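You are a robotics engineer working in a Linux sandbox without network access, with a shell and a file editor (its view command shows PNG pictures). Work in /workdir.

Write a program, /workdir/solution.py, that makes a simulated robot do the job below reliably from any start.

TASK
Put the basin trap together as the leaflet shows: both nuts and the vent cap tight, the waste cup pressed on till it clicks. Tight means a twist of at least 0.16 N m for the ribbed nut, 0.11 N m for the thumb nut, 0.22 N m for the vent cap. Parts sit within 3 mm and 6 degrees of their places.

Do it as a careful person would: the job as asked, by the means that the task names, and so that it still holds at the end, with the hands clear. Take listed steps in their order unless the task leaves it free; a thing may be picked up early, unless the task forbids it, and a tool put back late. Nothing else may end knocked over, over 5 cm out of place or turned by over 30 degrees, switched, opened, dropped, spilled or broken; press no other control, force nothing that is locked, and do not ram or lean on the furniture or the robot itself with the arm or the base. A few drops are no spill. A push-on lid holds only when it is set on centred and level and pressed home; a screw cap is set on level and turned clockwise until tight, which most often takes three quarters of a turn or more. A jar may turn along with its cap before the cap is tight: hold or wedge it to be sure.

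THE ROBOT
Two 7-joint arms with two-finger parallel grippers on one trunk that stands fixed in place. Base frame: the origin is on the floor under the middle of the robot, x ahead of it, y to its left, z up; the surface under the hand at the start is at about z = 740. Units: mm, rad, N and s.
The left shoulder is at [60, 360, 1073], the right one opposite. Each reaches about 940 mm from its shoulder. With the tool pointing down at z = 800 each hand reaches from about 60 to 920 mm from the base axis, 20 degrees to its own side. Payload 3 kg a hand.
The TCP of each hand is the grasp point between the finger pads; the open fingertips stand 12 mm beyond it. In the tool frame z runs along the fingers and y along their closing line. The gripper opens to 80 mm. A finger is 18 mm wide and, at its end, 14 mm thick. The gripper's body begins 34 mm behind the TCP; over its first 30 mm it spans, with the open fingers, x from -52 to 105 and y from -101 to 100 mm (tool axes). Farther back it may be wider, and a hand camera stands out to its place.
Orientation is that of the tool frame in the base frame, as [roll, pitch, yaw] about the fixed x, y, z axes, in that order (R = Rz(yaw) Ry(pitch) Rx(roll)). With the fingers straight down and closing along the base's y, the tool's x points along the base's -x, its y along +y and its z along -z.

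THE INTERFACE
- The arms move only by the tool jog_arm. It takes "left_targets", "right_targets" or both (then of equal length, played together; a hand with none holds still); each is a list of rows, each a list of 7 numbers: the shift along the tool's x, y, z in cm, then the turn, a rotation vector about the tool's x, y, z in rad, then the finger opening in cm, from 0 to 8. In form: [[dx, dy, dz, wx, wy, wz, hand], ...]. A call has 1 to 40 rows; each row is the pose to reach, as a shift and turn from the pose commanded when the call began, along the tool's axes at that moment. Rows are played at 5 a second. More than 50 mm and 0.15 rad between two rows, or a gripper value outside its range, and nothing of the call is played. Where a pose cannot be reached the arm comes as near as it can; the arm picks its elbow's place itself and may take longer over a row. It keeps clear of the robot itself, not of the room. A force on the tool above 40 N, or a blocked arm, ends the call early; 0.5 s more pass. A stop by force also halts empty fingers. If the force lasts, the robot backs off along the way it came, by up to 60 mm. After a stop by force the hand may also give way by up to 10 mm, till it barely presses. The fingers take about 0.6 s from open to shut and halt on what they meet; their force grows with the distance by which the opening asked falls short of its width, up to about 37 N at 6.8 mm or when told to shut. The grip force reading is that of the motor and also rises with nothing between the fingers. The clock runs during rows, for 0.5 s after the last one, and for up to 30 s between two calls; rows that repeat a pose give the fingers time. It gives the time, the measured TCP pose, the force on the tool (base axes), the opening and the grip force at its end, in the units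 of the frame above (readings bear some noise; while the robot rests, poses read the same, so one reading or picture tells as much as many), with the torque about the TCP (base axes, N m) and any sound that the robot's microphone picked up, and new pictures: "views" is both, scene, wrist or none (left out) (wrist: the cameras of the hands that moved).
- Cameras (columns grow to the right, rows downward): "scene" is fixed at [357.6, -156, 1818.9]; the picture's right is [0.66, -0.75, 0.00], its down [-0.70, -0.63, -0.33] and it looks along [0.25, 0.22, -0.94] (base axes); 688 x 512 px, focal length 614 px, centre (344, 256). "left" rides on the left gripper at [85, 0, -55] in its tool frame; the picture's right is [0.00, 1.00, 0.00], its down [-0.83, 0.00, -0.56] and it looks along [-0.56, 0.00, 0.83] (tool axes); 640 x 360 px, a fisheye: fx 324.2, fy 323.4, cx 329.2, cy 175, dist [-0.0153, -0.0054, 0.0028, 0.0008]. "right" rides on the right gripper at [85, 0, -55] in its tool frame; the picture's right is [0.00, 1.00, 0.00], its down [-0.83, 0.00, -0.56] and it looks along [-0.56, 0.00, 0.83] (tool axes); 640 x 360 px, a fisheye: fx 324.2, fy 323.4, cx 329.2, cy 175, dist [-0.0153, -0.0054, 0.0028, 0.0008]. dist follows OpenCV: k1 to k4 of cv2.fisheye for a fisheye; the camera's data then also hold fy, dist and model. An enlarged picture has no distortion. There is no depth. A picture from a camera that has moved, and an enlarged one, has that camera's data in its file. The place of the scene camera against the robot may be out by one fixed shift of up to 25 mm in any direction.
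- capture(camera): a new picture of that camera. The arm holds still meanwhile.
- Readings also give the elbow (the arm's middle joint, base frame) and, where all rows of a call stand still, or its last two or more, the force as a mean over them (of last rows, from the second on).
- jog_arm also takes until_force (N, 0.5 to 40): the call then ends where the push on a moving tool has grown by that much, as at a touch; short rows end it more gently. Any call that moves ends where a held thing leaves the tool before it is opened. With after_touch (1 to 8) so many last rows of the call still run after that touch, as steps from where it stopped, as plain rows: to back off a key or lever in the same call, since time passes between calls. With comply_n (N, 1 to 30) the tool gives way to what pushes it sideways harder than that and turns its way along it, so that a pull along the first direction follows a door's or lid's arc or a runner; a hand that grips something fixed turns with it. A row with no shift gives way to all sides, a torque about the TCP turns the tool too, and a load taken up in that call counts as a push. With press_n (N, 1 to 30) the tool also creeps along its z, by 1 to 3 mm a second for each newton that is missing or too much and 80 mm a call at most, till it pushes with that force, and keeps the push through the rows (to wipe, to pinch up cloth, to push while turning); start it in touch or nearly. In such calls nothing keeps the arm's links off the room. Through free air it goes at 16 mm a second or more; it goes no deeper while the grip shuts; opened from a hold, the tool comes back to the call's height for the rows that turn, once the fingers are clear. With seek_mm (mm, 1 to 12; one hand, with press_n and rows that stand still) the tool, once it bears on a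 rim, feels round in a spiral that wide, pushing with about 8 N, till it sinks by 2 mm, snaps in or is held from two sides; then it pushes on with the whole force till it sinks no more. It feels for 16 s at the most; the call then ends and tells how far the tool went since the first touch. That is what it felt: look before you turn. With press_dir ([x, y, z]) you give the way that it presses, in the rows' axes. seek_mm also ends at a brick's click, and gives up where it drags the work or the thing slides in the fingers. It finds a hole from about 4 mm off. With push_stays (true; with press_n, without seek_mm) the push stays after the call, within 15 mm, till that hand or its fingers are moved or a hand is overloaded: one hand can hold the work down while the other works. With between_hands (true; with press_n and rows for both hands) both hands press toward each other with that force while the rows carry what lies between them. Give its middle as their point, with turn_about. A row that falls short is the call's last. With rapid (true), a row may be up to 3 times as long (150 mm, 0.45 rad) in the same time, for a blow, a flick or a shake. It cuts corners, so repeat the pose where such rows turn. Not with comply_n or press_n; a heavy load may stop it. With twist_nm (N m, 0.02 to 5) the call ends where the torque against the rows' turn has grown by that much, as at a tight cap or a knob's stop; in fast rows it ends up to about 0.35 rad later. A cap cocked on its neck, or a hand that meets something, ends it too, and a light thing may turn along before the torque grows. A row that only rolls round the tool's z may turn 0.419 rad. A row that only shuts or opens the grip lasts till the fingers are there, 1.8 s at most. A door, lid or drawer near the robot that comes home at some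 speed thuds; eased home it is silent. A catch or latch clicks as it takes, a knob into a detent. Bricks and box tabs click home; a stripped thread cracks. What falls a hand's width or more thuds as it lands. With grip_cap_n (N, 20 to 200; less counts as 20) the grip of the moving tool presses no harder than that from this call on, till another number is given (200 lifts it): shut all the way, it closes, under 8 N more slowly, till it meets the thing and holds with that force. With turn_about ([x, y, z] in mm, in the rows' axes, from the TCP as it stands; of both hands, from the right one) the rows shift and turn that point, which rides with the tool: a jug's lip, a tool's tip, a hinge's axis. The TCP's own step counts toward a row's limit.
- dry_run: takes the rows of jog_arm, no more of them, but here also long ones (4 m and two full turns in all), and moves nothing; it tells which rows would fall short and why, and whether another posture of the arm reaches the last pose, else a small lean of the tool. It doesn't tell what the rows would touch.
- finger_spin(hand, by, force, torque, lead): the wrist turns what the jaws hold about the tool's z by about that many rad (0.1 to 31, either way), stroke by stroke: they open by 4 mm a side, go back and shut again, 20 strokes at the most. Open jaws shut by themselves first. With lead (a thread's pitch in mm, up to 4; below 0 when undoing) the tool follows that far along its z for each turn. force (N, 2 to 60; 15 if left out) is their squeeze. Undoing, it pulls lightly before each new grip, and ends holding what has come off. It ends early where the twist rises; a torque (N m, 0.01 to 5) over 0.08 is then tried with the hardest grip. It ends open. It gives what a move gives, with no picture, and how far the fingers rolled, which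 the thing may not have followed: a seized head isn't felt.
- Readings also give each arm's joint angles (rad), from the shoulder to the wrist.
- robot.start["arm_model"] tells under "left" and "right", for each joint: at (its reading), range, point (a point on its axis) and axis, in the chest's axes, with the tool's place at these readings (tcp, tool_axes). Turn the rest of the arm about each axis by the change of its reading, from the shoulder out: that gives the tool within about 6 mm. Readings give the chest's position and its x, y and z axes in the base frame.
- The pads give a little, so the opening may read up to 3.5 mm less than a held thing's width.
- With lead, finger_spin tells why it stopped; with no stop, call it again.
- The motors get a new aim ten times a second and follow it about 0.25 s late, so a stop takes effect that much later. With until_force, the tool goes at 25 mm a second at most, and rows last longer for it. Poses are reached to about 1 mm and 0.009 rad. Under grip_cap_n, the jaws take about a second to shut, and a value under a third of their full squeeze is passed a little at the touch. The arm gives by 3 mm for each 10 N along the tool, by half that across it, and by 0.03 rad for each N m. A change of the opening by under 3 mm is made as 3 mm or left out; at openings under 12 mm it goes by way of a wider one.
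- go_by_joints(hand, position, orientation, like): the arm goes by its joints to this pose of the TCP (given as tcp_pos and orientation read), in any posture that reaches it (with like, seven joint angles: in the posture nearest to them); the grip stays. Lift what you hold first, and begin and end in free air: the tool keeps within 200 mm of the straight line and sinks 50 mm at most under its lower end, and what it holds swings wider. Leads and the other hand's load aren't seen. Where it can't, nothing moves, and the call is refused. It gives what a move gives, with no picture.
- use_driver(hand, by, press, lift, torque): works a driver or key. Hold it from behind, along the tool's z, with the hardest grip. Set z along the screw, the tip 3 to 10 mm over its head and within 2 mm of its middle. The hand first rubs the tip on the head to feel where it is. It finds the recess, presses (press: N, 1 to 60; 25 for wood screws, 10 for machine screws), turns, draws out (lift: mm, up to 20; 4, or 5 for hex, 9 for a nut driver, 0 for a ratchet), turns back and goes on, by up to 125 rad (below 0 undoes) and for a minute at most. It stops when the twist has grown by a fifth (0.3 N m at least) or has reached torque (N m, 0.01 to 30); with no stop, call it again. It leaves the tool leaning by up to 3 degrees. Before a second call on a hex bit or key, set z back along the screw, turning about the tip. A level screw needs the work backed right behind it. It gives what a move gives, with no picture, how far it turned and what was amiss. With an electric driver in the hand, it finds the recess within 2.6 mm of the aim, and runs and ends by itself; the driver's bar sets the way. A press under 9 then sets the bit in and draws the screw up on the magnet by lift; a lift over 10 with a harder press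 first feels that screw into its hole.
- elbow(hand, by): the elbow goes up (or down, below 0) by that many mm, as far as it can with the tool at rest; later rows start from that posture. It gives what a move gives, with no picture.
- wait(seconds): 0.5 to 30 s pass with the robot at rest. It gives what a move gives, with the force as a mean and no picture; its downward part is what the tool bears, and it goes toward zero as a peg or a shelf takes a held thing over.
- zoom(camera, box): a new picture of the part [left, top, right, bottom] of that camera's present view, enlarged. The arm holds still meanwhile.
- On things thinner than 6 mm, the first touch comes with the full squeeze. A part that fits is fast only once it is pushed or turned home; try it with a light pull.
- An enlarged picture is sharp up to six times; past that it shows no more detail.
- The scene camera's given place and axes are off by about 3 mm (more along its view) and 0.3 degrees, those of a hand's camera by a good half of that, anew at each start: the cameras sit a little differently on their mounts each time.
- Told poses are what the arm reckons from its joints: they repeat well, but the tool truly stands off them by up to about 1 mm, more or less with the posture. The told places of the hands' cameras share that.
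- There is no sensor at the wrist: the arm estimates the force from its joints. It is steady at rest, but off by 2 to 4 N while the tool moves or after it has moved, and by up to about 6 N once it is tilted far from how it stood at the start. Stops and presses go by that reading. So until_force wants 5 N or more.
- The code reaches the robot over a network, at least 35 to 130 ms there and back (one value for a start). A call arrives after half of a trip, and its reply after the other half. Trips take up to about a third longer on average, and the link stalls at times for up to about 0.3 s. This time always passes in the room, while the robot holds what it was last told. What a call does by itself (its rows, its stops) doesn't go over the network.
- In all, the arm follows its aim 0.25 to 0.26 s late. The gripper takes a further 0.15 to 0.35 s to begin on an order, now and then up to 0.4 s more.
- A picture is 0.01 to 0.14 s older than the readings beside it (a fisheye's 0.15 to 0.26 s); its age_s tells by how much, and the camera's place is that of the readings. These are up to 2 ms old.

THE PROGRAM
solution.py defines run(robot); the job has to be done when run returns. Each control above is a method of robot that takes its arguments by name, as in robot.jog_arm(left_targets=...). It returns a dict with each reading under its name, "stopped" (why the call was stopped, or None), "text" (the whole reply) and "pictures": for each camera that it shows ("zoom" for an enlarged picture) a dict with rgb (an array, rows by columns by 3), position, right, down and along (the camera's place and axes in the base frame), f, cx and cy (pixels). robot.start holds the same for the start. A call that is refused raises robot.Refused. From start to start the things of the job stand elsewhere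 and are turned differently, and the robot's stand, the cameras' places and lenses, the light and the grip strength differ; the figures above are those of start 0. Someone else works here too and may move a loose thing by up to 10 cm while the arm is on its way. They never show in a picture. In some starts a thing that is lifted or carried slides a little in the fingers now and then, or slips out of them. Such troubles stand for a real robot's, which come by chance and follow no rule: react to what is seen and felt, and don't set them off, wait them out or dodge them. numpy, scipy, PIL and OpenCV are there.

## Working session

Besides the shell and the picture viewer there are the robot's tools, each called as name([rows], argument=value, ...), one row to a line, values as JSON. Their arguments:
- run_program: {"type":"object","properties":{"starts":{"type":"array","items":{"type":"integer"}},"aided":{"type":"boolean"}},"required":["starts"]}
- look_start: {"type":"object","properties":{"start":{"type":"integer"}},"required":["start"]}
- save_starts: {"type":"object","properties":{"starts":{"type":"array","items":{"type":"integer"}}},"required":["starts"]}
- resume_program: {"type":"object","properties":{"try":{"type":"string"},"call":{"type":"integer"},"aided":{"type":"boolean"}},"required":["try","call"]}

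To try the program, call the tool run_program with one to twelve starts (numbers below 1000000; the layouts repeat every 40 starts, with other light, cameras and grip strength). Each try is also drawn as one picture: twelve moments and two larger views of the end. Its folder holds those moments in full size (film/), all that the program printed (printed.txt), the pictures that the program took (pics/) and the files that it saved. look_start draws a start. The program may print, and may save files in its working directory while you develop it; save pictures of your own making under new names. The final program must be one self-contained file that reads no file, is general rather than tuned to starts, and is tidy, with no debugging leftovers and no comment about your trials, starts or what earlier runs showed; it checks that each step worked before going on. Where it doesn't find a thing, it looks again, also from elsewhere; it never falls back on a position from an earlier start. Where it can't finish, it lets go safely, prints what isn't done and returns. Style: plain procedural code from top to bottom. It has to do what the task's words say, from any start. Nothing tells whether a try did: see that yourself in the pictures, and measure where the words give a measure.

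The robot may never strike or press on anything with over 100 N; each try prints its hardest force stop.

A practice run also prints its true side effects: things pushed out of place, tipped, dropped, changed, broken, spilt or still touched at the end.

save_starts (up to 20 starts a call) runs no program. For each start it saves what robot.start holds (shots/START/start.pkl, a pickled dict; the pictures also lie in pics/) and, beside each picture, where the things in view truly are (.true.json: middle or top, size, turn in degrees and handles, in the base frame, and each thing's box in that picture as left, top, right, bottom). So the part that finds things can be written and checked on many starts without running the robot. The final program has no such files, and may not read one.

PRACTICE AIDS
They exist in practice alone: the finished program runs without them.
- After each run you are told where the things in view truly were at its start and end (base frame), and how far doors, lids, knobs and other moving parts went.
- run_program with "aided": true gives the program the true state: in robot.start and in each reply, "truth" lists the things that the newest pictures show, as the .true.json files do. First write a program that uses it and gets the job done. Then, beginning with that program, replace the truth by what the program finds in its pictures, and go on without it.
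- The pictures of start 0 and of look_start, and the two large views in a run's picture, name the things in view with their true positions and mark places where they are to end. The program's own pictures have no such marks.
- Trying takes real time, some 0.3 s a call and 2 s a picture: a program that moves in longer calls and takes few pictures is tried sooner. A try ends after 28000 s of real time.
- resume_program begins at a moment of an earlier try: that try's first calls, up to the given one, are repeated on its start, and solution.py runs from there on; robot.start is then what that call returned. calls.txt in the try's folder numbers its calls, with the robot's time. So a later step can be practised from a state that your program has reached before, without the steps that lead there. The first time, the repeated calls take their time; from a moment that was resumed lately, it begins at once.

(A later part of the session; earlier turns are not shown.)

```bash
cd /workdir; cat src/70_take*
```

```text
# ---------------------------------------------------------------- taking and putting down

LEANS = np.linspace(-1.5, 0.8, 24)


def wall_span(name):
    """From where to where, as radii, a pair of flat pads holds a ring's wall."""
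    return np.sqrt(BORE[name] ** 2 - 64), RADIUS[name]


def grip_width(name, axis, closing):
    """How wide a part, or a ring's wall, is between pads that close along this line."""
    if name in RINGS or upright(axis):
        return GRIP[name][1]
    skew = abs(axis @ closing)
    square = np.sqrt(1.0001 - skew ** 2)
    return min(2 * RADIUS[name] * square + HEIGHT[name] * skew, (2 * RADIUS[name] + 24 * skew) / square)


def open_for(name, axis=UP, closing=None):
    """How far the jaws stand open to go round a part or a ring's wall."""
    if name in RINGS:
        return np.ptp(wall_span(name)) + (9 if upright(axis) else 14)
    return min(grip_width(name, axis, closing) + (15 if upright(axis) else 22), 80)


def on_neck(name, foot):
    rim = PARTS[STEPS[name].neck][0]
    return np.linalg.norm((foot - rim)[:2]) < 25 and foot[2] > rim[2] - 45


def neck_and_parts(name):
    """The neck of a part and all parts that go on it."""
    return [STEPS[name].neck] + [other for other in STEPS if STEPS[other].neck == STEPS[name].neck]


def grip_place(name, foot, axis, axes, aside=0.0, lift=0.0):
    """Where the tool holds a part when it has these axes.

    A tilted ring is taken at the higher of two sides; where it has caught on a neck, the fingertips stay over that."""
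    pointing, closing = axes[:, 2], axes[:, 1]
    lowest, caught = FINGERTIP * -pointing[2] + 9 * np.hypot(*pointing[:2]), on_neck(name, foot)
    if name in RINGS:
        side = closing if upright(axis) or closing[:2] @ axis[:2] < 0 else -closing
        foot = foot + unit(side - axis * (side @ axis)) * np.mean(wall_span(name))
    if upright(axis):
        return foot + axis * GRIP[name][0] + UP * (lowest + lift) + (aside * axes[:, 0] - 4 * pointing) * [1, 1, 0]
    if name in RINGS:
        at = foot - pointing * (GRIP[name][0] + FINGERTIP) + aside * axes[:, 0]
        return at + UP * caught * max(PARTS[STEPS[name].neck][0][2] + STEPS[name].set_on + 2.5 + lowest - at[2], 0)
    at, z = foot + axis * WAIST[name] - 3 * pointing, hull_points(name, foot, axis)[:, 2]
    return np.r_[at[:2], max(at[2], z.min() + 1.5 + lift + lowest, z.max() - 30)]


def grips(hand, name, foot, axis, parts, leans, shift=(0, 0), skew=0.0):
    """The choices of gripping a part that lies among these other parts: so many mm aside and higher than is best;
    from all round, or so far askew of the way in which the part is tilted."""
    yaws, caught = easy_yaw(hand, foot) + np.linspace(-2.5, 2.5, 51 if len(leans) == 1 else 31), on_neck(name, foot)
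    if on_its_side(axis) and (name not in RINGS or caught or skew):
        yaws = np.arctan2(axis[1], axis[0]) + np.array([0, np.pi]) + (skew or np.pi / 2 * (name in RINGS))
    frames = np.array([tool_axes(yaw, lean) for lean in leans for yaw in yaws])
    if grip_width(name, axis, frames[0][:, 1]) > 70:
        return []
    if name in RINGS and not (upright(axis) or caught or skew):
        frames = np.vstack([swing(UP, unit(axis * share + UP * (1 - share))) @ frames for share in np.linspace(0, 1, 5)])
    ats = np.array([grip_place(name, foot, axis, axes, *shift) for axes in frames])
    field, floor = heights(parts, [name]), min(ground(foot), hull_points(name, foot, axis)[:, 2].min() + 3)
    if caught:
        field, floor = heights(parts, neck_and_parts(name)), TABLE
        field[field < PARTS[STEPS[name].neck][0][2] + 1] = TABLE
    elif name in RINGS and foot[2] > TABLE + 3:
        under_it = foot[2] - 5 - (GRID - foot[:2]) @ axis[:2] / max(axis[2], 0.1)
        field = np.where(field < TABLE + 18, np.clip(np.float32(under_it), TABLE, field), field)
    merits = ease(hand, ats, frames, tool_points(open_for(name, axis, frames[0][:, 1]) + 4), field, floor)
    merits -= 6 * (1 - share_in_view(hand, ats + UP * 30, frames, hull_points(name, foot, axis)[::7], field))
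    merits -= abs(shift[0]) / 2 + min(shift[1] / 2, 3)
    merits -= 15 * (1 + frames[..., 2] @ axis) if name in RINGS else 4 * np.abs(frames[:, 2, 0])
    behind = ((hull_points(name, foot, axis) - ats[:, None]) @ frames)[..., 2].min(1) < 2.5 - PALM
    return [Pose(hand, *choice) for choice in zip(ats[~behind], frames[~behind], merits[~behind])]


def any_grips(name, parts):
    """All grips that the hands can get on a part when the parts lie as given; the easiest come last."""
    (foot, axis), few = parts[name], (-0.6, -0.4, -0.2, 0, 0.2, 0.4)
    if on_neck(name, foot):
        ways = [([0], (0, 0))]
    elif name in RINGS:
        ways = [(few + (-0.8, 0.6), (0, 0))]
        ways += [(LEANS, (aside, 0), skew) for aside in (-6, 0, 6) for skew in (-0.02, 0.02) if tilt_of(axis) > 0.5]
    elif upright(axis):
        ways = [(LEANS, (0, 0)), *[(few + (-0.1, 0.1), (aside, 4)) for aside in (-6, -3, 0, 3, 6)]]
    else:
        ways = [(LEANS, (0, 0)), *[([0], (0, 12))] * (RADIUS[name] > 15)]
        ways += [(few, (0, 0), skew) for skew in np.radians(range(-75, 91, 15)) if skew and on_its_side(axis)]
    choices = [grip for hand in ARMS for way in ways for grip in grips(hand, name, foot, axis, parts, *way)]
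    return sorted((grip for grip in choices if grip.ease >= 0), key=lambda grip: grip.ease)


def over_neck(hand, name, parts, side=1):
    """The choices of holding a part where it is set on. A ring is held at this side of it, tipped at first and then level.

    An arm is stretched to its last few millimetres only where the other one would be, too."""
    rim, field = PARTS[STEPS[name].neck][0], heights(parts, neck_and_parts(name))
    at = rim + UP * (STEPS[name].set_on + GRIP[name][0] + FINGERTIP + 8 * (name in RINGS))
    spare = min(max(within_reach(each, at, tool_axes(0))[1] for each in ARMS) - 6, 7)
    if name not in RINGS:
        return poses_over(hand, at, tool_points(open_for(name)), field, rim[2], spare)
    aside = side * np.mean(wall_span(name))
    poses = poses_over(hand, at, tool_points(40), field, rim[2], spare, aside)
    frames = np.array([pose.axes for pose in poses]) @ turn([-side * HOOK[name], 0, 0])
    tipped = ease(hand, at + aside * frames[..., 1], frames, tool_points(40), field, rim[2], spare)
    return [pose._replace(ease=min(pose.ease, other)) for pose, other in zip(poses, tipped)]


def straight_grip(name, foot, axis, parts):
    """The easiest grip from straight above by a hand that also gets to the part's neck, if the part can be set on so."""
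    options = []
    for hand in ARMS:
        there = easiest(over_neck(hand, name, parts))
        if there and (upright(axis) or name in RINGS):
            options += [grip._replace(ease=min(grip.ease, there.ease) + 0.3 * max(grip.ease, there.ease))
                        for grip in grips(hand, name, foot, axis, parts, [0])
                        if grip.ease >= 0 and grip.axes[:, 2] @ axis < -0.92]
    return easiest(options)


def hold_of(name, foot, axis, at, axes):
    """How a part would sit in the tool. The pads turn a ring's wall square to them."""
    holds = {'name': name, 'foot': (foot - at) @ axes, 'axis': axis @ axes, 'width': grip_width(name, axis, axes[:, 1])}
    if name in RINGS and not upright(axis):
        holds['foot'] = np.array([0, np.copysign(np.mean(wall_span(name)), holds['foot'][1]), FINGERTIP + GRIP[name][0]])
        holds['axis'] = unit(holds['axis'] * [1, 0, 1] - 0.05 * UP)
    return holds


def aim_at(robot, name, grip):
    """Looks at a part from over a grip, and gives the grip as it suits the part's true place."""
    foot, axis = PARTS[name]
    fit = measure(robot, grip.hand, name, foot, axis, sideways=9, depth=4.5, tilt=0 if level(axis) else 0.2, above=-99)
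    if fit.share < 0.62:
        raise forget(name)
    yaw = turn(UP * (np.arctan2(*fit.axis[1::-1]) - np.arctan2(*axis[1::-1])) * on_its_side(axis))
    middle, eye = middle_of(name, foot, axis), hand_camera(grip.hand)['position']
    sight = middle_of(name, fit.foot, fit.axis) - eye
    seen = eye + sight * (middle[2] - eye[2]) / sight[2]
    PARTS[name] = seen + yaw @ (foot - middle), yaw @ axis
    return grip._replace(at=seen + yaw @ (grip.at - middle), axes=yaw @ grip.axes)


def take(robot, name, grip):
    """Grips a part and lifts it."""
    hand, arm, axis = grip.hand, ARMS[grip.hand], PARTS[name][1]
    over = max(hull_points(name, *PARTS[name])[:, 2].max() + FINGERTIP + 18 - grip.at[2], 25)
    opening = open_for(name, axis, grip.axes[:, 1])
    travel(robot, hand, grip.at + UP * over, grip.axes, opening)
    _, at, axes, _ = aim_at(robot, name, grip)
    move(robot, hand, at + UP * (over - 12), axes, rest=1)
    if name in RINGS:
        stopped = move(robot, hand, at - UP * 5, axes, step=4, until_force=5)
        touched = arm['at'][2] + GRIP[name][0] - at[2] if stopped else 0
        at = at + UP * touched
        clear = touched < 3.5 and not move(robot, hand, at, axes, rest=2)
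    else:
        move(robot, hand, at, axes, step=5, rest=2, until_force=8)
        clear = arm['at'][2] < at[2] + 2.5
    if clear:
        move(robot, hand, at, axes, 0, rest=4, grip_cap_n=20 if name in RINGS else 200)
    gripped = abs(arm['width'] - GRIP[name][1]) < 2.6 if name in RINGS or upright(axis) else arm['width'] > 4
    if not (clear and gripped):
        move(robot, hand, opening=opening, rest=3)
        move(robot, hand, at + UP * over, axes, step=8)
        raise forget(name)
    arm['holds'] = dict(hold_of(name, *PARTS.pop(name), arm['at'], arm['axes']), width=arm['width'])
    if move(robot, hand, at + UP * 25, axes, step=8, until_force=15 if on_neck(name, at) else None):
        LAST_SEEN[name] = at
        let_go(robot, hand, over)
        raise Trouble(f'the {TITLE[name]} is stuck')


def check_load(robot, hand):
    """Measures how a part sits in the fingers."""
    arm, holds = ARMS[hand], ARMS[hand]['holds']
    for reach, tilt in ((3, 0.12), (10, 0.5)):
        fit = measure(robot, hand, holds['name'], *load_pose(hand), sideways=reach, depth=reach, tilt=tilt)
        if fit.share > 0.65:
            holds.update(foot=(fit.foot - arm['at']) @ arm['axes'], axis=fit.axis @ arm['axes'])
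            return
    raise Trouble(f"the {TITLE[holds['name']]} is not to be made out in the fingers")


def loosen(robot, hand):
    """Opens the jaws by only as much as frees a thin ring, and rubs it off the inner finger, where it may cling.

    On a neck the hand goes from side to side for that, on the table down."""
    arm = ARMS[hand]
    at, axes, foot = arm['aim'], arm['axes'], load_pose(hand)[0]
    name, arm['holds'] = arm['holds']['name'], None
    move(robot, hand, at, axes, GRIP[name][1] + 3.6, rest=6)
    if on_neck(name, foot):
        follow(robot, hand, [(at + axes[:, 0] * 1.3 * side, axes) for side in (1, 1, -1, -1, 1, 1, -1, -1, 0)])
    else:
        move(robot, hand, at - UP * 6, axes, step=2, until_force=6)


def let_go(robot, hand, rise):
    """Opens the jaws a little and draws the hand up by so many mm. A finger inside the gasket keeps off the cup's stud."""
    arm, holds = ARMS[hand], ARMS[hand]['holds']
    at, axes, name = arm['at'], arm['axes'], holds and holds['name']
    if HOOK.get(name):
        loosen(robot, hand)
    arm['holds'] = None
    move(robot, hand, at, axes, RELEASE.get(name, arm['width'] + 13), rest=6)
    if name == 'gasket':
        at = at - axes[:, 1] * np.sign(holds['foot'][1])
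        move(robot, hand, at, axes)
    move(robot, hand, at + UP * rise, axes, step=8)


def room_on_table(field):
    """For each cell, how far it is to the table's edge or to anything that stands on it."""
    table = cv2.morphologyEx(BARE.astype(np.uint8), cv2.MORPH_CLOSE, np.ones((25, 25), np.uint8)) > 0
    free = table & (field <= TABLE)
    return cv2.distanceTransform(np.pad(free, 1).astype(np.uint8), cv2.DIST_L2, 3)[1:-1, 1:-1] * CELL


def free_spots(name, near):
    """Places on the bare table with room for a part and the fingers round it; the nearest and handiest come first."""
    room_round = room_on_table(heights(PARTS, [name]))[::10, ::10]
    wide = room_round > RADIUS[name] + 40
    spots, rim = GRID[::10, ::10][wide], PARTS[STEPS[name].neck][0]
    cost = (np.linalg.norm(spots - near[:2], axis=1) + 2 * np.linalg.norm(spots - rim[:2] + [150, 0], axis=1)
            - 3 * np.minimum(room_round[wide], 110))
    return [np.r_[spot, TABLE] for spot in spots[np.argsort(cost)]]


def landing(holds, lean):
    """For a held part that is put down at this lean: the height of the tool over the table, and how badly it turns out."""
    name, axes = holds['name'], tool_axes(0, lean)
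    part = (hull_points(name, holds['foot'], holds['axis']) @ axes[2]).min()
    height = max(-part, FINGERTIP * np.cos(lean) + 9 * abs(np.sin(lean)) + 1, 6 - (HAND @ axes[2]).min())
    tilt = round(np.degrees(tilt_of(axes @ holds['axis'])))
    rests = RESTS[name][np.clip([tilt, tilt - 8, tilt + 8], 0, 180)]
    return height, 30 * rests.max() + 12 * abs(np.radians(tilt) - rests[0]) + 1.5 * (height + part) + abs(lean)


def stand(hand, holds, spot, lean):
    """The best pose at this lean in which a hand puts a part on a spot.

    A part that stays on its side is laid with its top toward the robot, where the hand can lean furthest over it."""
    frames = np.array([tool_axes(easy_yaw(hand, spot) + yaw, lean) for yaw in np.linspace(-2.4, 2.4, 17)])
    ats = spot + UP * landing(holds, lean)[0] - frames @ middle_of(holds['name'], holds['foot'], holds['axis']) * [1, 1, 0]
    merits = ease(hand, ats + UP, frames, tool_points(holds['width'] + 15, holds), heights(PARTS, [holds['name']]), TABLE)
    merits += (merits >= 0) * 8 * (1 - (frames @ holds['axis'])[:, 0])
    return easiest(Pose(hand, *choice) for choice in zip(ats, frames, merits))


def put_down(robot, down):
    """Puts the part that a hand holds on the table."""
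    arm, name = ARMS[down.hand], ARMS[down.hand]['holds']['name']
    travel(robot, down.hand, down.at + UP * 20, down.axes)
    move(robot, down.hand, down.at - UP * 5, down.axes, step=4, until_force=6)
    foot, axis = load_pose(down.hand)
    let_go(robot, down.hand, max(hull_points(name, foot, axis)[:, 2].max() + 30 - arm['at'][2], 25))
    PARTS[name] = np.r_[foot[:2], TABLE], UP
    if tilt_of(axis) > 0.3:
        LAST_SEEN[name] = middle_of(name, foot, axis)


def way_to_shove(name, parts):
    """A pose behind a fallen part's end, and the stroke from there that slides it to where it can be gripped; or None."""
    (foot, axis), field = parts[name], heights(parts, [name])
    middle, yaw, half = middle_of(name, foot, axis), np.arctan2(axis[1], axis[0]), HEIGHT[name] / 2
    frames = np.array([tool_axes(yaw + side * np.pi / 2, lean) for side in (-1, 1) for lean in np.arange(-3, 4) / 5] * 3)
    under = np.r_[middle[:2], TABLE + 3] + UP * (FINGERTIP * -frames[:, 2, 2:] + 9 * np.abs(frames[:, 2, :1]))
    under += np.repeat([0, -0.7, 0.7], 14)[:, None] * RADIUS[name] * leaning(np.pi / 2, yaw + np.pi / 2)
    for length in range(40, 281, 40) if on_its_side(axis) and name not in RINGS else ():
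        for way in (leaning(np.pi / 2, yaw), -leaning(np.pi / 2, yaw)):
            ats, steps = under - way * (half + 32), np.arange(0, length + 1, 20)[:, None] * way
            there = (grip for hand in ARMS for grip in grips(hand, name, foot + way * (length - 25), axis, parts, LEANS))
            if room_on_table(field)[cells_of(middle + half * way + steps)].min() > 5 and easiest(there):
                merits = {hand: np.min([ease(hand, ats + step, frames, tool_points(0), field, TABLE) for step in steps], 0)
                          for hand in ARMS}
                pose = easiest(Pose(hand, *choice) for hand in ARMS for choice in zip(ats, frames, merits[hand]))
                if pose:
                    return pose, steps[-1]


def shove(robot, name):
    """Slides a fallen part lengthwise with the back of a finger. Tells whether a way to do so was found."""
    way = way_to_shove(name, PARTS)
    if way:
        (hand, at, axes, _), stroke = way
        travel(robot, hand, at + UP * 20, axes, 0)
        if not move(robot, hand, at, axes, step=5, until_force=8):
            move(robot, hand, at + stroke, axes, step=4, until_force=10)
        PARTS[name] = PARTS[name][0] + (ARMS[hand]['at'] - at) * [1, 1, 0], PARTS[name][1]
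        LAST_SEEN[name] = middle_of(name, *PARTS[name])
        move(robot, hand, ARMS[hand]['at'] + 10 * (UP - unit(stroke)), axes, step=5)
    return bool(way)


def push_leaflet(robot, place):
    """Makes room at a place just before the leaflet: slides the nearer end of it back a little, but only once."""
    middle, yaw = FIXTURES['leaflet']
    x, y, _ = (place - middle) @ turn(UP * yaw)
    if 'leaflet' in PUSHED or x < -230 or abs(y) > 280:
        return False
    ways = [(placed('leaflet', [-118, np.copysign(end, y), 40]), tool_axes(yaw + skew, lean))
            for end in (190, 170) for skew in (-0.5, 0, 0.5) for lean in (0.2, 0.35, 0.5)]
    (ats, frames), push, poses = (np.array(column) for column in zip(*ways)), turn(UP * yaw) @ [78, 0, 0], []
    for hand in ARMS:
        before = ease(hand, ats, frames, tool_points(0), heights(PARTS), TABLE)
        after = ease(hand, ats + push, frames, tool_points(0), heights(PARTS, ['leaflet']), TABLE)
        poses += [Pose(hand, *choice) for choice in zip(ats, frames, np.minimum(before, after))]
    pose = easiest(poses)
    if not pose:
        return False
    travel(robot, pose.hand, pose.at, pose.axes, 0)
    PUSHED.append('leaflet')
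    move(robot, pose.hand, pose.at + push, pose.axes, step=4, until_force=12)
    move(robot, pose.hand, pose.at, pose.axes, step=10)
    views = look_at(robot, placed('leaflet', [(-96, -170, 0), (-96, 170, 0)])[:, :2].tolist())
    FIXTURES['leaflet'] = find_fixture(views, 'leaflet', np.linalg.norm(GRID - middle[:2], axis=-1) < 60)[:2]
    return True


def ways_to_bring(name):
    """Grips on a part, each with a lean at which to put it down, and what that costs; the cheapest come first."""
    best = {(grip.hand, *np.round(PARTS[name][1] @ grip.axes, 2)): grip for grip in any_grips(name, PARTS)}
    ways = []
    for grip in best.values():
        holds = hold_of(name, *PARTS[name], grip.at, grip.axes)
        askew = abs(holds['axis'][1])
        leans = LEANS if askew < 0.1 else [-np.arcsin(grip.axes[2, 0])]
        for cost, lean in sorted((landing(holds, lean)[1], lean) for lean in leans)[:2]:
            ways.append((cost + 8 * askew - grip.ease / 2, grip, holds, lean))
    return sorted(ways, key=lambda way: way[0])


def cost_of_next_round(name, spot, axis):
    """How badly the next round turns out at best, for a part that is let go on this spot with this axis."""
    axis = leaning(RESTS[name][round(np.degrees(tilt_of(axis)))], np.arctan2(axis[1], axis[0]))
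    if name in RINGS or not on_its_side(axis):
        return 0
    foot = laid(name, spot, axis)
    choices = [grip for hand in ARMS for grip in grips(hand, name, foot, axis, PARTS, LEANS[::2]) if grip.ease >= 0]
    holds = [hold_of(name, foot, axis, grip.at, grip.axes) for grip in choices]
    return min((landing(hold, lean)[1] for hold in holds for lean in LEANS[::3]), default=80)


def bring(robot, name, later):
    """Puts a part more upright if it has fallen, and on a spot where it can be taken from straight above,
    also once the parts stand as in later. Tells whether a way to do so was found."""
    ways, plans = ways_to_bring(name), []
    handy = (spot for spot in free_spots(name, PARTS[name][0])[:60] if straight_grip(name, spot, UP, later))
    spots = [spot for _, spot in zip(range(8), handy)] if ways else []
    for cost, grip, holds, lean in ways[:60]:
        for k, spot in enumerate(spots):
            down = stand(grip.hand, holds, spot, lean)
            if down:
                more = cost_of_next_round(name, spot, down.axes @ holds['axis'])
                plans.append((cost + k - down.ease / 2 + more / 2, grip, spot, lean, down))
        if len(plans) > (0 if upright(PARTS[name][1]) else 60):
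            break
    if plans:
        cost, grip, spot, lean, down = min(plans, key=lambda plan: plan[0])
        take(robot, name, grip)
        put_down(robot, stand(grip.hand, ARMS[grip.hand]['holds'], spot, lean) or down)
    return bool(plans)


def make_room(robot, name):
    """Moves a part that no hand can grip, or else a neighbour that is in the way, or the leaflet. Tells whether it did."""
    middle, rest = middle_of(name, *PARTS[name]), dict(PARTS)
    if shove(robot, name):
        return True
    gaps = {other: np.linalg.norm(PARTS[other][0] - middle) for other in STEPS
            if other in PARTS and other not in (name, *MOUNTED)}
    for other in sorted((other for other in gaps if gaps[other] < 140 + HEIGHT[name]), key=gaps.get):
        del rest[other]
        if (any_grips(name, rest) or way_to_shove(name, rest)) and bring(robot, other, PARTS):
            return True
    return push_leaflet(robot, middle)


def get_at(robot, name, later):
    """The grip on a part from straight above that is open once the parts stand as in later.

    A part that has fallen or stands badly is first put right."""
    for _ in range(7):
        if name in LAST_SEEN:
            search(robot, name)
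        grip = straight_grip(name, *PARTS[name], {**PARTS, **later})
        if grip:
            return grip
        if not (bring(robot, name, {**PARTS, **later}) or make_room(robot, name)):
            LAST_SEEN[name] = middle_of(name, *PARTS[name])
            break
    raise Trouble(f'no hand gets at the {TITLE[name]}')


def clear_away(robot):
    """Puts whatever a hand still holds on the table."""
    for hand, arm in ARMS.items():
        if arm['holds']:
            lean = min(LEANS, key=lambda lean: landing(arm['holds'], lean)[1])
            downs = (stand(hand, arm['holds'], spot, lean) for spot in free_spots(arm['holds']['name'], arm['at'])[:60])
            down = next(filter(None, downs), None)
            if not down:
                raise Trouble(f"there is no room to put the {TITLE[arm['holds']['name']]} down")
            put_down(robot, down)
```

```bash
cd /workdir; cat src/80_mount*; cat dev/x_slip.py; cat dev/mk.sh
```

```text
# ---------------------------------------------------------------- putting together

def home_of(name):
    return PARTS[STEPS[name].neck][0] + UP * STEPS[name].home


def sits(name):
    """Tells whether a part is on its neck at least as far as the hand brings it."""
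    (foot, axis), step = PARTS[name], STEPS[name]
    off, tilt = foot - PARTS[step.neck][0], tilt_of(axis)
    centred = np.hypot(*off[:2]) < (8 if name == 'gasket' else 4.5)
    return centred and (tilt < 0.3 or name in RINGS) and off[2] + RADIUS[name] * np.sin(tilt) < step.set_on + 3


def set_on(robot, hand, name):
    """Lowers the part that a hand holds onto its neck, as far as it goes without force, and lets go of it."""
    arm, step, hook = ARMS[hand], STEPS[name], HOOK.get(name, 0)
    rim, guide = PARTS[step.neck][0], PARTS[step.guide][0]
    aim = np.r_[guide[:2], rim[2] + step.clear]
    axes = max(over_neck(hand, name, PARTS, -np.sign(arm['holds']['foot'][1])), key=lambda pose: pose.ease).axes
    far = unit(axes @ arm['holds']['foot'] * [1, 1, 0]) * (hook > 0)
    wanted = unit(UP + far * hook)
    axes = swing(axes @ arm['holds']['axis'], wanted) @ axes
    travel(robot, hand, aim + UP * 40 - axes @ arm['holds']['foot'], axes)
    for nudge in ((0, 0, 0), (0, 0, 0), (1.2, 0, 0), (-1.2, 0, 0), (0, 1.2, 0), (0, -1.2, 0)):
        check_load(robot, hand)
        if angle_between(load_pose(hand)[1], wanted) > 0.04:
            axes = swing(load_pose(hand)[1], wanted) @ arm['axes']
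            if tilt_of(-axes[:, 2]) > 0.35:
                raise Trouble(f'the {TITLE[name]} has tipped in the fingers')
            move(robot, hand, aim + UP * 40 - axes @ arm['holds']['foot'], axes, rest=3)
        fit = measure(robot, hand, step.guide, guide, depth=0.3, above=HEIGHT[step.guide] - 25)
        if fit.share > 0.65:
            aim[:2] = fit.foot[:2]
        at = aim + axes @ (nudge - arm['holds']['foot'])
        move(robot, hand, at + UP * (3 + 20 * hook) + 2 * far, axes, step=10, rest=2)
        if hook:
            move(robot, hand, at + UP * 0.3 + 2 * far, axes, step=2, rest=1)
            move(robot, hand, at + UP * 0.3 - 0.5 * far, axes, rest=1)
        move(robot, hand, at + UP * (step.set_on - step.clear - 2) - 0.5 * far, axes, step=4, until_force=6)
        if load_pose(hand)[0][2] < rim[2] + step.set_on + 1.8:
            break
        move(robot, hand, at + UP * 40, axes, step=10, rest=3)
    else:
        raise Trouble(f'the {TITLE[name]} does not go on')
    if hook:
        back, tip = swing(wanted, unit(UP + far * hook / 4)), arm['at'] + axes[:, 2] * FINGERTIP + 3 * far
        move(robot, hand, tip + back @ (arm['at'] - tip) - UP * 0.5, back @ axes, rest=1)
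    if name in ('nut', 'cap'):
        spin(robot, hand, name, 3, lead=THREADS[name][1])
    let_go(robot, hand, 35)
    PARTS[name] = np.r_[aim[:2], rim[2] + step.set_on], UP


def press_down(robot, hand, name, yaw, opening, face, force):
    """Presses with both fingertips on a part's face, which lies so far over its foot."""
    step = STEPS[name]
    at = np.r_[PARTS[step.guide][0][:2], home_of(name)[2] + face + FINGERTIP]
    over, axes = at + UP * (step.clear - step.home + HEIGHT[name] - face + 8), tool_axes(easy_yaw(hand, at) + yaw)
    travel(robot, hand, over, axes)
    move(robot, hand, over, axes, opening, rest=4)
    move(robot, hand, at - UP * (1 + 0.6 * force), axes, step=3, until_force=force)
    move(robot, hand, over, axes, step=10)


def centre_gasket(robot, hand, yaw):
    """Closes the jaws round the cup's flange, which pushes a gasket that lies off its middle back over it."""
    at = np.r_[PARTS['cup'][0][:2], home_of('gasket')[2] + FINGERTIP - 1]
    axes = tool_axes(easy_yaw(hand, at) + yaw)
    travel(robot, hand, at + UP * 45, axes, 80)
    if not move(robot, hand, at, axes, step=5, rest=2, until_force=6):
        move(robot, hand, at, axes, 2 * RADIUS['gasket'] + 1, rest=5)
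        move(robot, hand, at, axes, 70, rest=4)
    move(robot, hand, at + UP * 45, axes, step=10)


def settle_ring(robot, hand, name):
    """Pushes down a ring that has jammed on its neck: from two directions, both slanting to the way it is tilted."""
    foot, axis = PARTS[name]
    first = (np.arctan2(axis[1], axis[0]) + np.pi / 4 - easy_yaw(hand, foot)) % (np.pi / 2)
    for yaw in (first, first - np.pi / 2) if name == 'gasket' else ():
        centre_gasket(robot, hand, yaw)
    for yaw in (first - np.pi / 2, first):
        press_down(robot, hand, name, yaw, 2 * BORE[name] + 2, HEIGHT[name], 6)


def nearest_view(name):
    """The pose over a part's place for the hand that is nearer to it, of those that get there."""
    home = home_of(name)
    poses = viewpoints(name, home).values()
    if not poses:
        raise Trouble(f'no hand gets over the place of the {TITLE[name]}')
    return min(poses, key=lambda pose: np.linalg.norm(ARMS[pose.hand]['at'] - home))


def in_place(robot, name):
    """Tells whether a part sits where it belongs, and if so notes it as mounted."""
    home, (hand, at, axes, _) = home_of(name), nearest_view(name)
    travel(robot, hand, at, axes, 80)
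    picture = close_up(robot, hand, hull_points(name, home, UP, HEIGHT[name] - 35), 8)
    fits = [fit_part(picture, name, home, UP, 5, 5, tilt, HEIGHT[name] - 35, stack_under(name, home)) for tilt in (0, 0.15)]
    fit = max(fits, key=lambda fit: fit.support)
    top = home + UP * HEIGHT[name]
    sight = unit(fit.foot + fit.axis * HEIGHT[name] - picture['position'])
    seen = picture['position'] + sight * (top[2] - picture['position'][2]) / sight[2]
    good = (fit.share > 0.62 and colour_share(picture, ARMS[hand]['table tint'], name, fit) > 0.3
            and np.linalg.norm(seen - top) < 2.6 and abs(fit.foot[2] - home[2]) < 4 and tilt_of(fit.axis) < 0.07)
    if good:
        PARTS[name] = seen - UP * HEIGHT[name], UP
        MOUNTED.append(name)
    return good


def spin(robot, hand, name, by, **lead):
    """Turns a part clockwise by so many rad, or till the twist is well over what counts as tight. Tells whether it is."""
    reply = note(robot.finger_spin(hand=hand, by=by, force=25, torque=THREADS[name][0], **lead))
    ARMS[hand].update(holds=None, opening=ARMS[hand]['width'])
    return 'twist' in (reply['stopped'] or '')


def screw_tight(robot, hand, name):
    """Screws down a part that sits on its thread. The pipe keeps the palm from following the ribbed nut down.

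    A stretched arm feels touches that aren't there, so it has three goes at getting down."""
    arm, foot = ARMS[hand], PARTS[name][0]
    axes = tool_axes(easy_yaw(hand, foot))
    at = grip_place(name, foot, UP, axes) - UP * 8 * (name == 'nut')
    over = np.r_[at[:2], PARTS[STEPS[name].neck][0][2] + max(STEPS[name].clear + 8, STEPS[name].set_on + HEIGHT[name]) + 22]
    travel(robot, hand, over, axes, open_for(name))
    if not all(move(robot, hand, at + UP * 9, axes, step=4, until_force=6) for _ in range(3)):
        move(robot, hand, at, axes, step=1.5, rest=2, until_force=5)
    move(robot, hand, opening=0, rest=4, grip_cap_n=200)
    lead = {} if name == 'nut' else {'lead': THREADS[name][1]}
    tight = abs(arm['width'] - GRIP[name][1]) < 3 and any(spin(robot, hand, name, 20, **lead) for _ in range(9))
    move(robot, hand, opening=max(arm['width'], open_for(name)), rest=3)
    move(robot, hand, over, step=10)
    if not tight:
        raise forget(name)


def side_holds(hand, other):
    """Ways for a hand to come at the waste cup from the side while the other one works over it: path, axes and joints.

    They are sought from postures picked at random, so another call may find more."""
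    cup = PARTS['cup'][0] + UP * 17.5
    frames = np.repeat([tool_axes(yaw, lean) for lean in (1.5, 1.3) for yaw in np.radians(np.arange(-120, 25, 6))], 40, 0)
    low, high = ARMS[hand]['model']['range'].T
    joints = CHANCE.uniform(low + 0.3, high - 0.3, (len(frames), 7))
    over = cup[None] + UP * 55, tool_axes(easy_yaw(other, cup))[None]
    working = arm_points(other, elbow_up(other, *over)[0], np.zeros((0, 3)))[0, ::20] + UP * 30
    field, merit, path = heights(PARTS, neck_and_parts('cup')), 0.7 + frames[:, 2, 2], []
    for back, up in ((2, 0), (70, 0), (70, 90), (70, 180), (70, 250)):
        ats = cup - back * frames[..., 2] + UP * up
        joints, leeway = solve_joints(hand, ats, frames, joints)
        kept = room(arm_points(hand, joints, tool_points(60)), field, TABLE)
        merit = np.minimum(merit, np.minimum(leeway, 0.1 + kept / 20 - (kept < 3)))
        if not path:
            links = chain(hand, joints)[0]
            links = links[:, 3:4] + np.linspace(0, 1, 5)[:, None] * (links[:, 4:5] - links[:, 3:4])
            merit = np.minimum(merit, np.linalg.norm(links[:, :, None] - working, axis=3).min((1, 2)) / 150 - 0.8)
            merit = np.minimum(merit, links[:, 0, 1] * np.sign(ARMS[hand]['shoulder'][1]) / 300 - 0.4)
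        good = merit > 0.1
        frames, joints, merit, path = frames[good], joints[good], merit[good], [each[good] for each in path + [ats]]
        if not good.any():
            return []
    near = np.linalg.norm(joints - ARMS[hand]['joints'], axis=1)
    return [([ats[k] for ats in path], frames[k], joints[k]) for k in np.argsort(0.03 * near - merit)[:6]]


def share_out_hands():
    """The hand that is to turn the thumb nut, the one that is to hold the waste cup, and some ways for it to do so."""
    for hand, holder in (('right', 'left'), ('left', 'right')):
        ways = []
        for _ in range(10 if easiest(over_neck(hand, 'thumb', PARTS)) else 0):
            ways += side_holds(holder, hand)
            if len(ways) > 3:
                break
        if ways:
            return hand, holder, ways
    raise Trouble('the waste cup can not be held')


def hold_cup(robot, hand, ways):
    """Takes the waste cup from the side, so that it can't turn."""
    arm = ARMS[hand]
    for path, axes, joints in ways:
        if go_by_joints(robot, hand, path[-1], axes, joints):
            break
    else:
        raise Trouble(f'the {hand} hand finds no way to the waste cup')
    arm['steadies'] = path, axes
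    stopped = move(robot, hand, path[1], axes, 62, step=20, rest=2)
    stopped = stopped or move(robot, hand, path[0], axes, step=5, rest=2, until_force=8)
    if np.linalg.norm(arm['at'] - path[0]) > 3:
        raise Trouble(f'the {hand} hand does not get at the waste cup ({stopped or "out of reach"})')
    move(robot, hand, path[0], axes, 0, rest=5, grip_cap_n=200)
    if abs(arm['width'] - 40) > 3:
        raise Trouble(f'the {hand} hand has no hold on the waste cup')


def leave_cup(robot, hand):
    arm = ARMS[hand]
    path, axes = arm.pop('steadies')
    move(robot, hand, opening=62, rest=5)
    move(robot, hand, np.r_[path[1][:2], max(arm['at'][2], path[1][2])], axes, step=10)
    move(robot, hand, path[-1], axes, step=20)
    at, axes = resting_pose(hand)
    joints = elbow_up(hand, at[None], axes[None])[0][0]
    if not any(go_by_joints(robot, hand, at + shift, axes, joints) for shift in ([0, 0, 60], [100, 0, 60], [200, 0, 100])):
        raise Trouble(f'the {hand} hand finds no way back')


def screw_thumb_nut(robot):
    """The cup and its pipe turn freely, so one hand holds the cup while the other turns the nut."""
    hand, holder, ways = share_out_hands()
    for each in ARMS:
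        park(robot, each)
    try:
        hold_cup(robot, holder, ways)
        screw_tight(robot, hand, 'thumb')
    finally:
        park(robot, hand)
        if 'steadies' in ARMS[holder]:
            leave_cup(robot, holder)


def finish(robot, name):
    """Screws or presses home a part that sits on its neck, if it needs that. Tells whether it is then in its place."""
    hand = nearest_view(name).hand
    if name == 'thumb':
        screw_thumb_nut(robot)
    elif name in THREADS:
        screw_tight(robot, hand, name)
    elif name == 'cup':
        for force in (30, 36, 40):
            if not CLICKS:
                press_down(robot, hand, name, 0, 43.5, 39.2, force)
    return (name != 'cup' or CLICKS) and in_place(robot, name)


def mount(robot, name):
    """Does one step of the leaflet, or what is left of it."""
    if name in LAST_SEEN:
        search(robot, name)
    if sits(name):
        if name in RINGS:
            settle_ring(robot, nearest_view(name).hand, name)
        if finish(robot, name):
            return
        LAST_SEEN[name] = PARTS[name][0]
    grip = get_at(robot, name, {})
    take(robot, name, grip)
    CLICKS.clear()
    set_on(robot, grip.hand, name)
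    if not finish(robot, name):
        raise forget(name)


def make_handy(robot, name):
    """Moves a part that could not be taken from straight above once those before it are mounted."""
    get_at(robot, name, {other: (home_of(other), UP) for other in steps_before(name)})


def persist(robot, tries, job, *args):
    """Does a job with empty hands, trying again after a trouble. Tells whether it got done."""
    for _ in range(tries):
        try:
            clear_away(robot)
            job(robot, *args)
            return True
        except (Trouble, robot.Refused) as trouble:
            print(f'Trouble: {trouble}.')
    return False


def run(robot):
    read_start(robot)
    if (persist(robot, 3, survey) and all(persist(robot, 3, calibrate, hand) for hand in ARMS)
            and persist(robot, 3, measure_necks)):
        for name in STEPS:
            if name not in LAST_SEEN:
                persist(robot, 3, make_handy, name)
        for name in STEPS:
            if not persist(robot, 8, mount, name):
                break
    for hand in ARMS:
        persist(robot, 2, park, hand)
    left = [TITLE[name] for name in STEPS if name not in MOUNTED]
    print('Not mounted: ' + ', '.join(left) if left else 'The trap is put together.')

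# practice harness: every part is dropped once on its way to the trap
_slip=[False]; _rng=np.random.default_rng()
class _Dropper:
    def __init__(s,r): s.r=r; s.start=r.start; s.Refused=r.Refused
    def __getattr__(s,name): return getattr(s.r,name)
    def jog_arm(s,**k):
        key=next(x for x in k if x.endswith('_targets')); rows=k[key]; arm=ARMS[key.split('_')[0]]
        if _slip[0] and arm['holds'] and len(rows)>=9:
            _slip[0]=False; n=int(_rng.integers(0,len(rows)-4))
            k[key]=[r if i<n else r[:6]+[min(8,arm['width']/10+1.6)] for i,r in enumerate(rows[:n+5])]
            reply=dict(s.r.jog_arm(**k)); reply['stopped']='the held thing left the tool'; _log('DROPPED',arm['holds']['name'],'row',n,'of',len(rows))
            return reply
        return s.r.jog_arm(**k)
def drop(robot,name):
    grip=get_at(robot,name,{}); take(robot,name,grip); _slip[0]=True; arm=ARMS[grip.hand]
    axes=max(over_neck(grip.hand,name,PARTS),key=lambda pose:pose.ease).axes
    try: travel(robot,grip.hand,PARTS[STEPS[name].neck][0]+UP*(STEPS[name].clear+40)-axes@arm['holds']['foot'],axes)
    finally: _slip[0]=False
def recover(robot,name):
    open('state_%d.pkl'%_c[0],'wb').write(_state())
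    grip=get_at(robot,name,{}); take(robot,name,grip); hand=grip.hand; arm=ARMS[hand]
    move(robot,hand,arm['at']+UP*40,rest=3); check_load(robot,hand)
def run(robot):
    robot=_Dropper(robot); read_start(robot)
    if persist(robot,3,survey) and all(persist(robot,3,calibrate,hand) for hand in ARMS) and persist(robot,3,measure_necks):
        for name in STEPS:
            if name not in LAST_SEEN: persist(robot,3,make_handy,name)
        for name in STEPS:
            if name not in SKIP_DROP:
                persist(robot,1,drop,name)
                if name not in LAST_SEEN: _log('NOT DROPPED',name)
            whole=all(n in MOUNTED for n in steps_before(name))
            ok=persist(robot,4,mount,name) if whole else name in SKIP_DROP or persist(robot,3,recover,name)
            t=_T.get(name,(0,{}))
            _log('RESULT',name,ok,'mount' if whole else 'recover','truth@',t[0],t[1].get('centre'),t[1].get('tilt'),'trap',FIXTURES['trap'][0].round())
    for hand in ARMS: persist(robot,2,park,hand)
SKIP_DROP=()
#!/bin/bash
# dev build: src + logging (+ extra file given as argument); 'final' = src only
cd /workdir
if [ "$1" = final ]; then cat src/*.py > solution.py; else cat src/*.py $1 dev/log.py > solution.py; fi
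python3 -m py_compile solution.py && python3 dev/lint.py
```

```bash
cd /workdir; dev/mk.sh final; wc -l solution.py; for d in runs/053_start*; do echo "== $d"; grep -h 'RESULT' $d/log.txt | grep False | cut -c1-170; done
```

```text
unused: []
longest line 124
1914 solution.py
== runs/053_start400
[197 t576] RESULT pipe False mount truth@ 197 [536.0, 84.0, 756.0] 90 trap [690.  71. 740.]
[374 t988] RESULT ring False recover truth@ 374 [507.0, 294.0, 750.0] 21 trap [690.  71. 740.]
[552 t1488] RESULT float False recover truth@ 552 [424.0, 160.0, 8.0] 90 trap [690.  71. 740.]
[692 t1838] RESULT gasket False recover truth@ 692 [580.0, 245.0, 743.0] 0 trap [690.  71. 740.]
[811 t2120] RESULT strainer False recover truth@ 811 [561.0, 416.0, 745.0] 180 trap [690.  71. 740.]
== runs/053_start401
[218 t614] RESULT washer False mount truth@ 218 [634.0, 29.0, 752.0] 24 trap [590. -80. 740.]
[583 t1538] RESULT strainer False recover truth@ 517 [634.0, 242.0, 762.0] 0 trap [590. -80. 740.]
[674 t1799] RESULT thumb False recover truth@ 517 [472.0, -73.0, 746.0] 0 trap [590. -80. 740.]
== runs/053_start402
[772 t2237] RESULT cup False mount truth@ 772 [299.0, 348.0, 25.0] 133 trap [541. -30. 740.]
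== runs/053_start404
[978 t2750] RESULT gasket False mount truth@ 978 [709.0, 184.0, 748.0] 11 trap [689. -31. 740.]
[1012 t2841] RESULT strainer False recover truth@ 1012 [687.0, 235.0, 751.0] 12 trap [689. -31. 740.]
[1103 t3100] RESULT thumb False recover truth@ 1103 [701.0, 22.0, 954.0] 111 trap [689. -31. 740.]
[1218 t3448] RESULT cover False recover truth@ 1218 [829.0, -57.0, 767.0] 90 trap [689. -31. 740.]
== runs/053_start405
[253 t782] RESULT pipe False mount truth@ 253 [597.0, 854.0, 16.0] 90 trap [592. 119. 740.]
[525 t1430] RESULT float False recover truth@ 284 [699.0, 91.0, 756.0] 0 trap [592. 119. 740.]
[880 t2304] RESULT cover False recover truth@ 880 [-196.0, -207.0, 11.0] 0 trap [592. 119. 740.]
== runs/053_start406
[218 t572] RESULT washer False mount truth@ 218 [676.0, 155.0, 749.0] 16 trap [640.  19. 740.]
[376 t992] RESULT ring False recover truth@ 376 [650.0, 13.0, 813.0] 41 trap [640.  19. 740.]
[533 t1445] RESULT float False recover truth@ 533 [767.0, 14.0, 748.0] 90 trap [640.  19. 740.]
[725 t1966] RESULT gasket False recover truth@ 725 [638.0, 64.0, 861.0] 25 trap [640.  19. 740.]
[760 t2078] RESULT strainer False recover truth@ 760 [678.0, 266.0, 751.0] 11 trap [640.  19. 740.]
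[877 t2425] RESULT thumb False recover truth@ 877 [639.0, 65.0, 841.0] 0 trap [640.  19. 740.]
[1003 t2804] RESULT cover False recover truth@ 1003 [794.0, 112.0, 725.0] 93 trap [640.  19. 740.]
== runs/053_start407
[132 t382] RESULT pipe False mount truth@ 104 [-567.0, 27.0, 16.0] 90 trap [ 541. -230.  740.]
[136 t388] RESULT washer False recover truth@ 136 [555.0, -51.0, 761.0] 0 trap [ 541. -230.  740.]
[140 t393] RESULT nut False recover truth@ 140 [431.0, 13.0, 753.0] 0 trap [ 541. -230.  740.]
[145 t399] RESULT ring False recover truth@ 145 [604.0, 184.0, 759.0] 0 trap [ 541. -230.  740.]
[149 t403] RESULT seat False recover truth@ 149 [472.0, -412.0, 752.0] 0 trap [ 541. -230.  740.]
[153 t408] RESULT float False recover truth@ 153 [466.0, -539.0, 756.0] 0 trap [ 541. -230.  740.]
[157 t412] RESULT cap False recover truth@ 157 [643.0, -345.0, 761.0] 0 trap [ 541. -230.  740.]
[161 t417] RESULT cup False recover truth@ 161 [383.0, 123.0, 774.0] 0 trap [ 541. -230.  740.]
[165 t422] RESULT gasket False recover truth@ 165 [571.0, 25.0, 760.0] 0 trap [ 541. -230.  740.]
[169 t427] RESULT strainer False recover truth@ 169 [588.0, 109.0, 762.0] 0 trap [ 541. -230.  740.]
[173 t432] RESULT thumb False recover truth@ 173 [362.0, -231.0, 746.0] 0 trap [ 541. -230.  740.]
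[177 t437] RESULT cover False recover truth@ 177 [408.0, -382.0, 751.0] 0 trap [ 541. -230.  740.]
== runs/053_start408
[571 t1580] RESULT cap False mount truth@ 571 [250.0, -155.0, 23.0] 90 trap [691. -29. 740.]
[771 t2079] RESULT thumb False recover truth@ 771 [70.0, -163.0, 52.0] 0 trap [691. -29. 740.]
== runs/053_start411
[285 t842] RESULT washer False mount truth@ 285 [114.0, 481.0, 744.0] 180 trap [590.  71. 740.]
[451 t1267] RESULT float False recover truth@ 451 [580.0, -50.0, 756.0] 0 trap [590.  71. 740.]
[741 t2008] RESULT thumb False recover truth@ 741 [544.0, -136.0, 769.0] 0 trap [590.  71. 740.]
[849 t2332] RESULT cover False recover truth@ 849 [537.0, 427.0, 727.0] 86 trap [590.  71. 740.]
== runs/053_start413
[543 t1546] RESULT float False mount truth@ 321 [599.0, -440.0, 756.0] 0 trap [739. -30. 740.]
[710 t1977] RESULT gasket False recover truth@ 321 [779.0, 208.0, 760.0] 0 trap [739. -30. 740.]
[771 t2122] RESULT strainer False recover truth@ 321 [744.0, 286.0, 762.0] 0 trap [739. -30. 740.]
[861 t2358] RESULT thumb False recover truth@ 321 [573.0, 80.0, 746.0] 0 trap [739. -30. 740.]
== runs/053_start414
[973 t2863] RESULT thumb False mount truth@ 973 [1014.0, 2743.0, 13.0] 90 trap [641. -29. 740.]
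[1087 t3204] RESULT cover False recover truth@ 1087 [220.0, -743.0, -19404.0] 177 trap [641. -29. 740.]
== runs/053_start417
[258 t780] RESULT ring False mount truth@ 258 [721.0, -88.0, 753.0] 29 trap [589. -31. 740.]
[419 t1161] RESULT float False recover truth@ 419 [173.0, 25.0, 54.0] 90 trap [589. -31. 740.]
[593 t1569] RESULT thumb False recover truth@ 511 [625.0, -226.0, 746.0] 0 trap [589. -31. 740.]
```

run_program(starts=[440,441])

```text
start 440: the program ran to its end; ended at 1076 s after 350 calls; force stops 0; side effects: none; picture: runs/054_start440/film.png
truly, at the start (base frame, mm): inlet pipe middle [583.0, 31.0, 782.0], turned -175.0 degrees; blue washer middle [606.0, 263.0, 761.0], turned -116.0 degrees; red ring middle [710.0, 480.0, 759.0], turned -116.0 degrees; valve seat middle [567.0, -47.0, 752.0], turned -84.0 degrees; valve float middle [631.0, 144.0, 756.0], turned -103.0 degrees; black gasket middle [640.0, 334.0, 760.0], turned -116.0 degrees; strainer middle [677.0, 411.0, 762.0], turned -116.0 degrees; drain cover middle [554.0, -300.0, 751.0], turned 44.0 degrees; ribbed nut middle [510.0, 86.0, 753.0], turned -22.0 degrees; vent cap middle [493.0, -217.0, 761.0], turned -15.0 degrees; waste cup middle [807.0, 482.0, 774.0], turned 58.0 degrees; thumb nut middle [780.0, 20.0, 746.0], turned 127.0 degrees; ribbed board middle [657.0, 370.0, 748.0], turned -116.0 degrees
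truly, at the end (base frame, mm): inlet pipe middle [690.0, 115.0, 877.0], turned -173.0 degrees; blue washer middle [690.0, 115.0, 869.0], turned -125.0 degrees; red ring middle [691.0, 26.0, 870.0], turned -153.0 degrees; valve seat middle [690.0, 26.0, 883.0], turned -57.0 degrees; valve float middle [690.0, 26.0, 891.0], turned -87.0 degrees; black gasket middle [691.0, 115.0, 943.0], turned -115.0 degrees; strainer middle [690.0, 115.0, 951.0], turned -128.0 degrees; drain cover middle [691.0, 115.0, 969.0], turned 73.0 degrees; ribbed nut middle [690.0, 115.0, 864.0], turned -10.0 degrees; vent cap middle [690.0, 25.0, 893.0], turned 5.0 degrees; waste cup middle [690.0, 115.0, 934.0], turned 27.0 degrees; thumb nut middle [690.0, 115.0, 963.0], turned -152.0 degrees
Trouble: the thumb nut slipped out of the fingers.
The trap is put together.

start 441: the program ran to its end; ended at 1035 s after 330 calls; force stops 0; side effects: none; picture: runs/054_start441/film.png
truly, at the start (base frame, mm): inlet pipe middle [417.0, 343.0, 782.0], turned 98.0 degrees; blue washer middle [631.0, 79.0, 761.0], turned -91.0 degrees; red ring middle [635.0, 319.0, 759.0], turned -91.0 degrees; valve seat middle [688.0, -69.0, 752.0], turned 99.0 degrees; valve float middle [497.0, -141.0, 756.0], turned 135.0 degrees; black gasket middle [632.0, 157.0, 760.0], turned -91.0 degrees; strainer middle [634.0, 242.0, 762.0], turned -91.0 degrees; drain cover middle [624.0, -471.0, 751.0], turned 79.0 degrees; ribbed nut middle [740.0, 192.0, 753.0], turned 164.0 degrees; vent cap middle [426.0, -263.0, 761.0], turned -51.0 degrees; waste cup middle [526.0, 279.0, 774.0], turned 92.0 degrees; thumb nut middle [472.0, -74.0, 746.0], turned 115.0 degrees; ribbed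 board middle [633.0, 197.0, 748.0], turned -91.0 degrees; leaflet middle [877.0, -193.0, 873.0], turned -81.0 degrees
truly, at the end (base frame, mm): inlet pipe middle [590.0, -35.0, 877.0], turned -155.0 degrees; blue washer middle [590.0, -35.0, 869.0], turned -98.0 degrees; red ring middle [591.0, -125.0, 870.0], turned -126.0 degrees; valve seat middle [589.0, -125.0, 883.0], turned 21.0 degrees; valve float middle [589.0, -125.0, 891.0], turned -164.0 degrees; black gasket middle [591.0, -35.0, 943.0], turned -112.0 degrees; strainer middle [591.0, -35.0, 951.0], turned -116.0 degrees; drain cover middle [591.0, -36.0, 969.0], turned 121.0 degrees; ribbed nut middle [590.0, -35.0, 864.0], turned 144.0 degrees; vent cap middle [590.0, -125.0, 893.0], turned -34.0 degrees; waste cup middle [590.0, -35.0, 934.0], turned 64.0 degrees; thumb nut middle [590.0, -35.0, 963.0], turned 152.0 degrees
The trap is put together.
```

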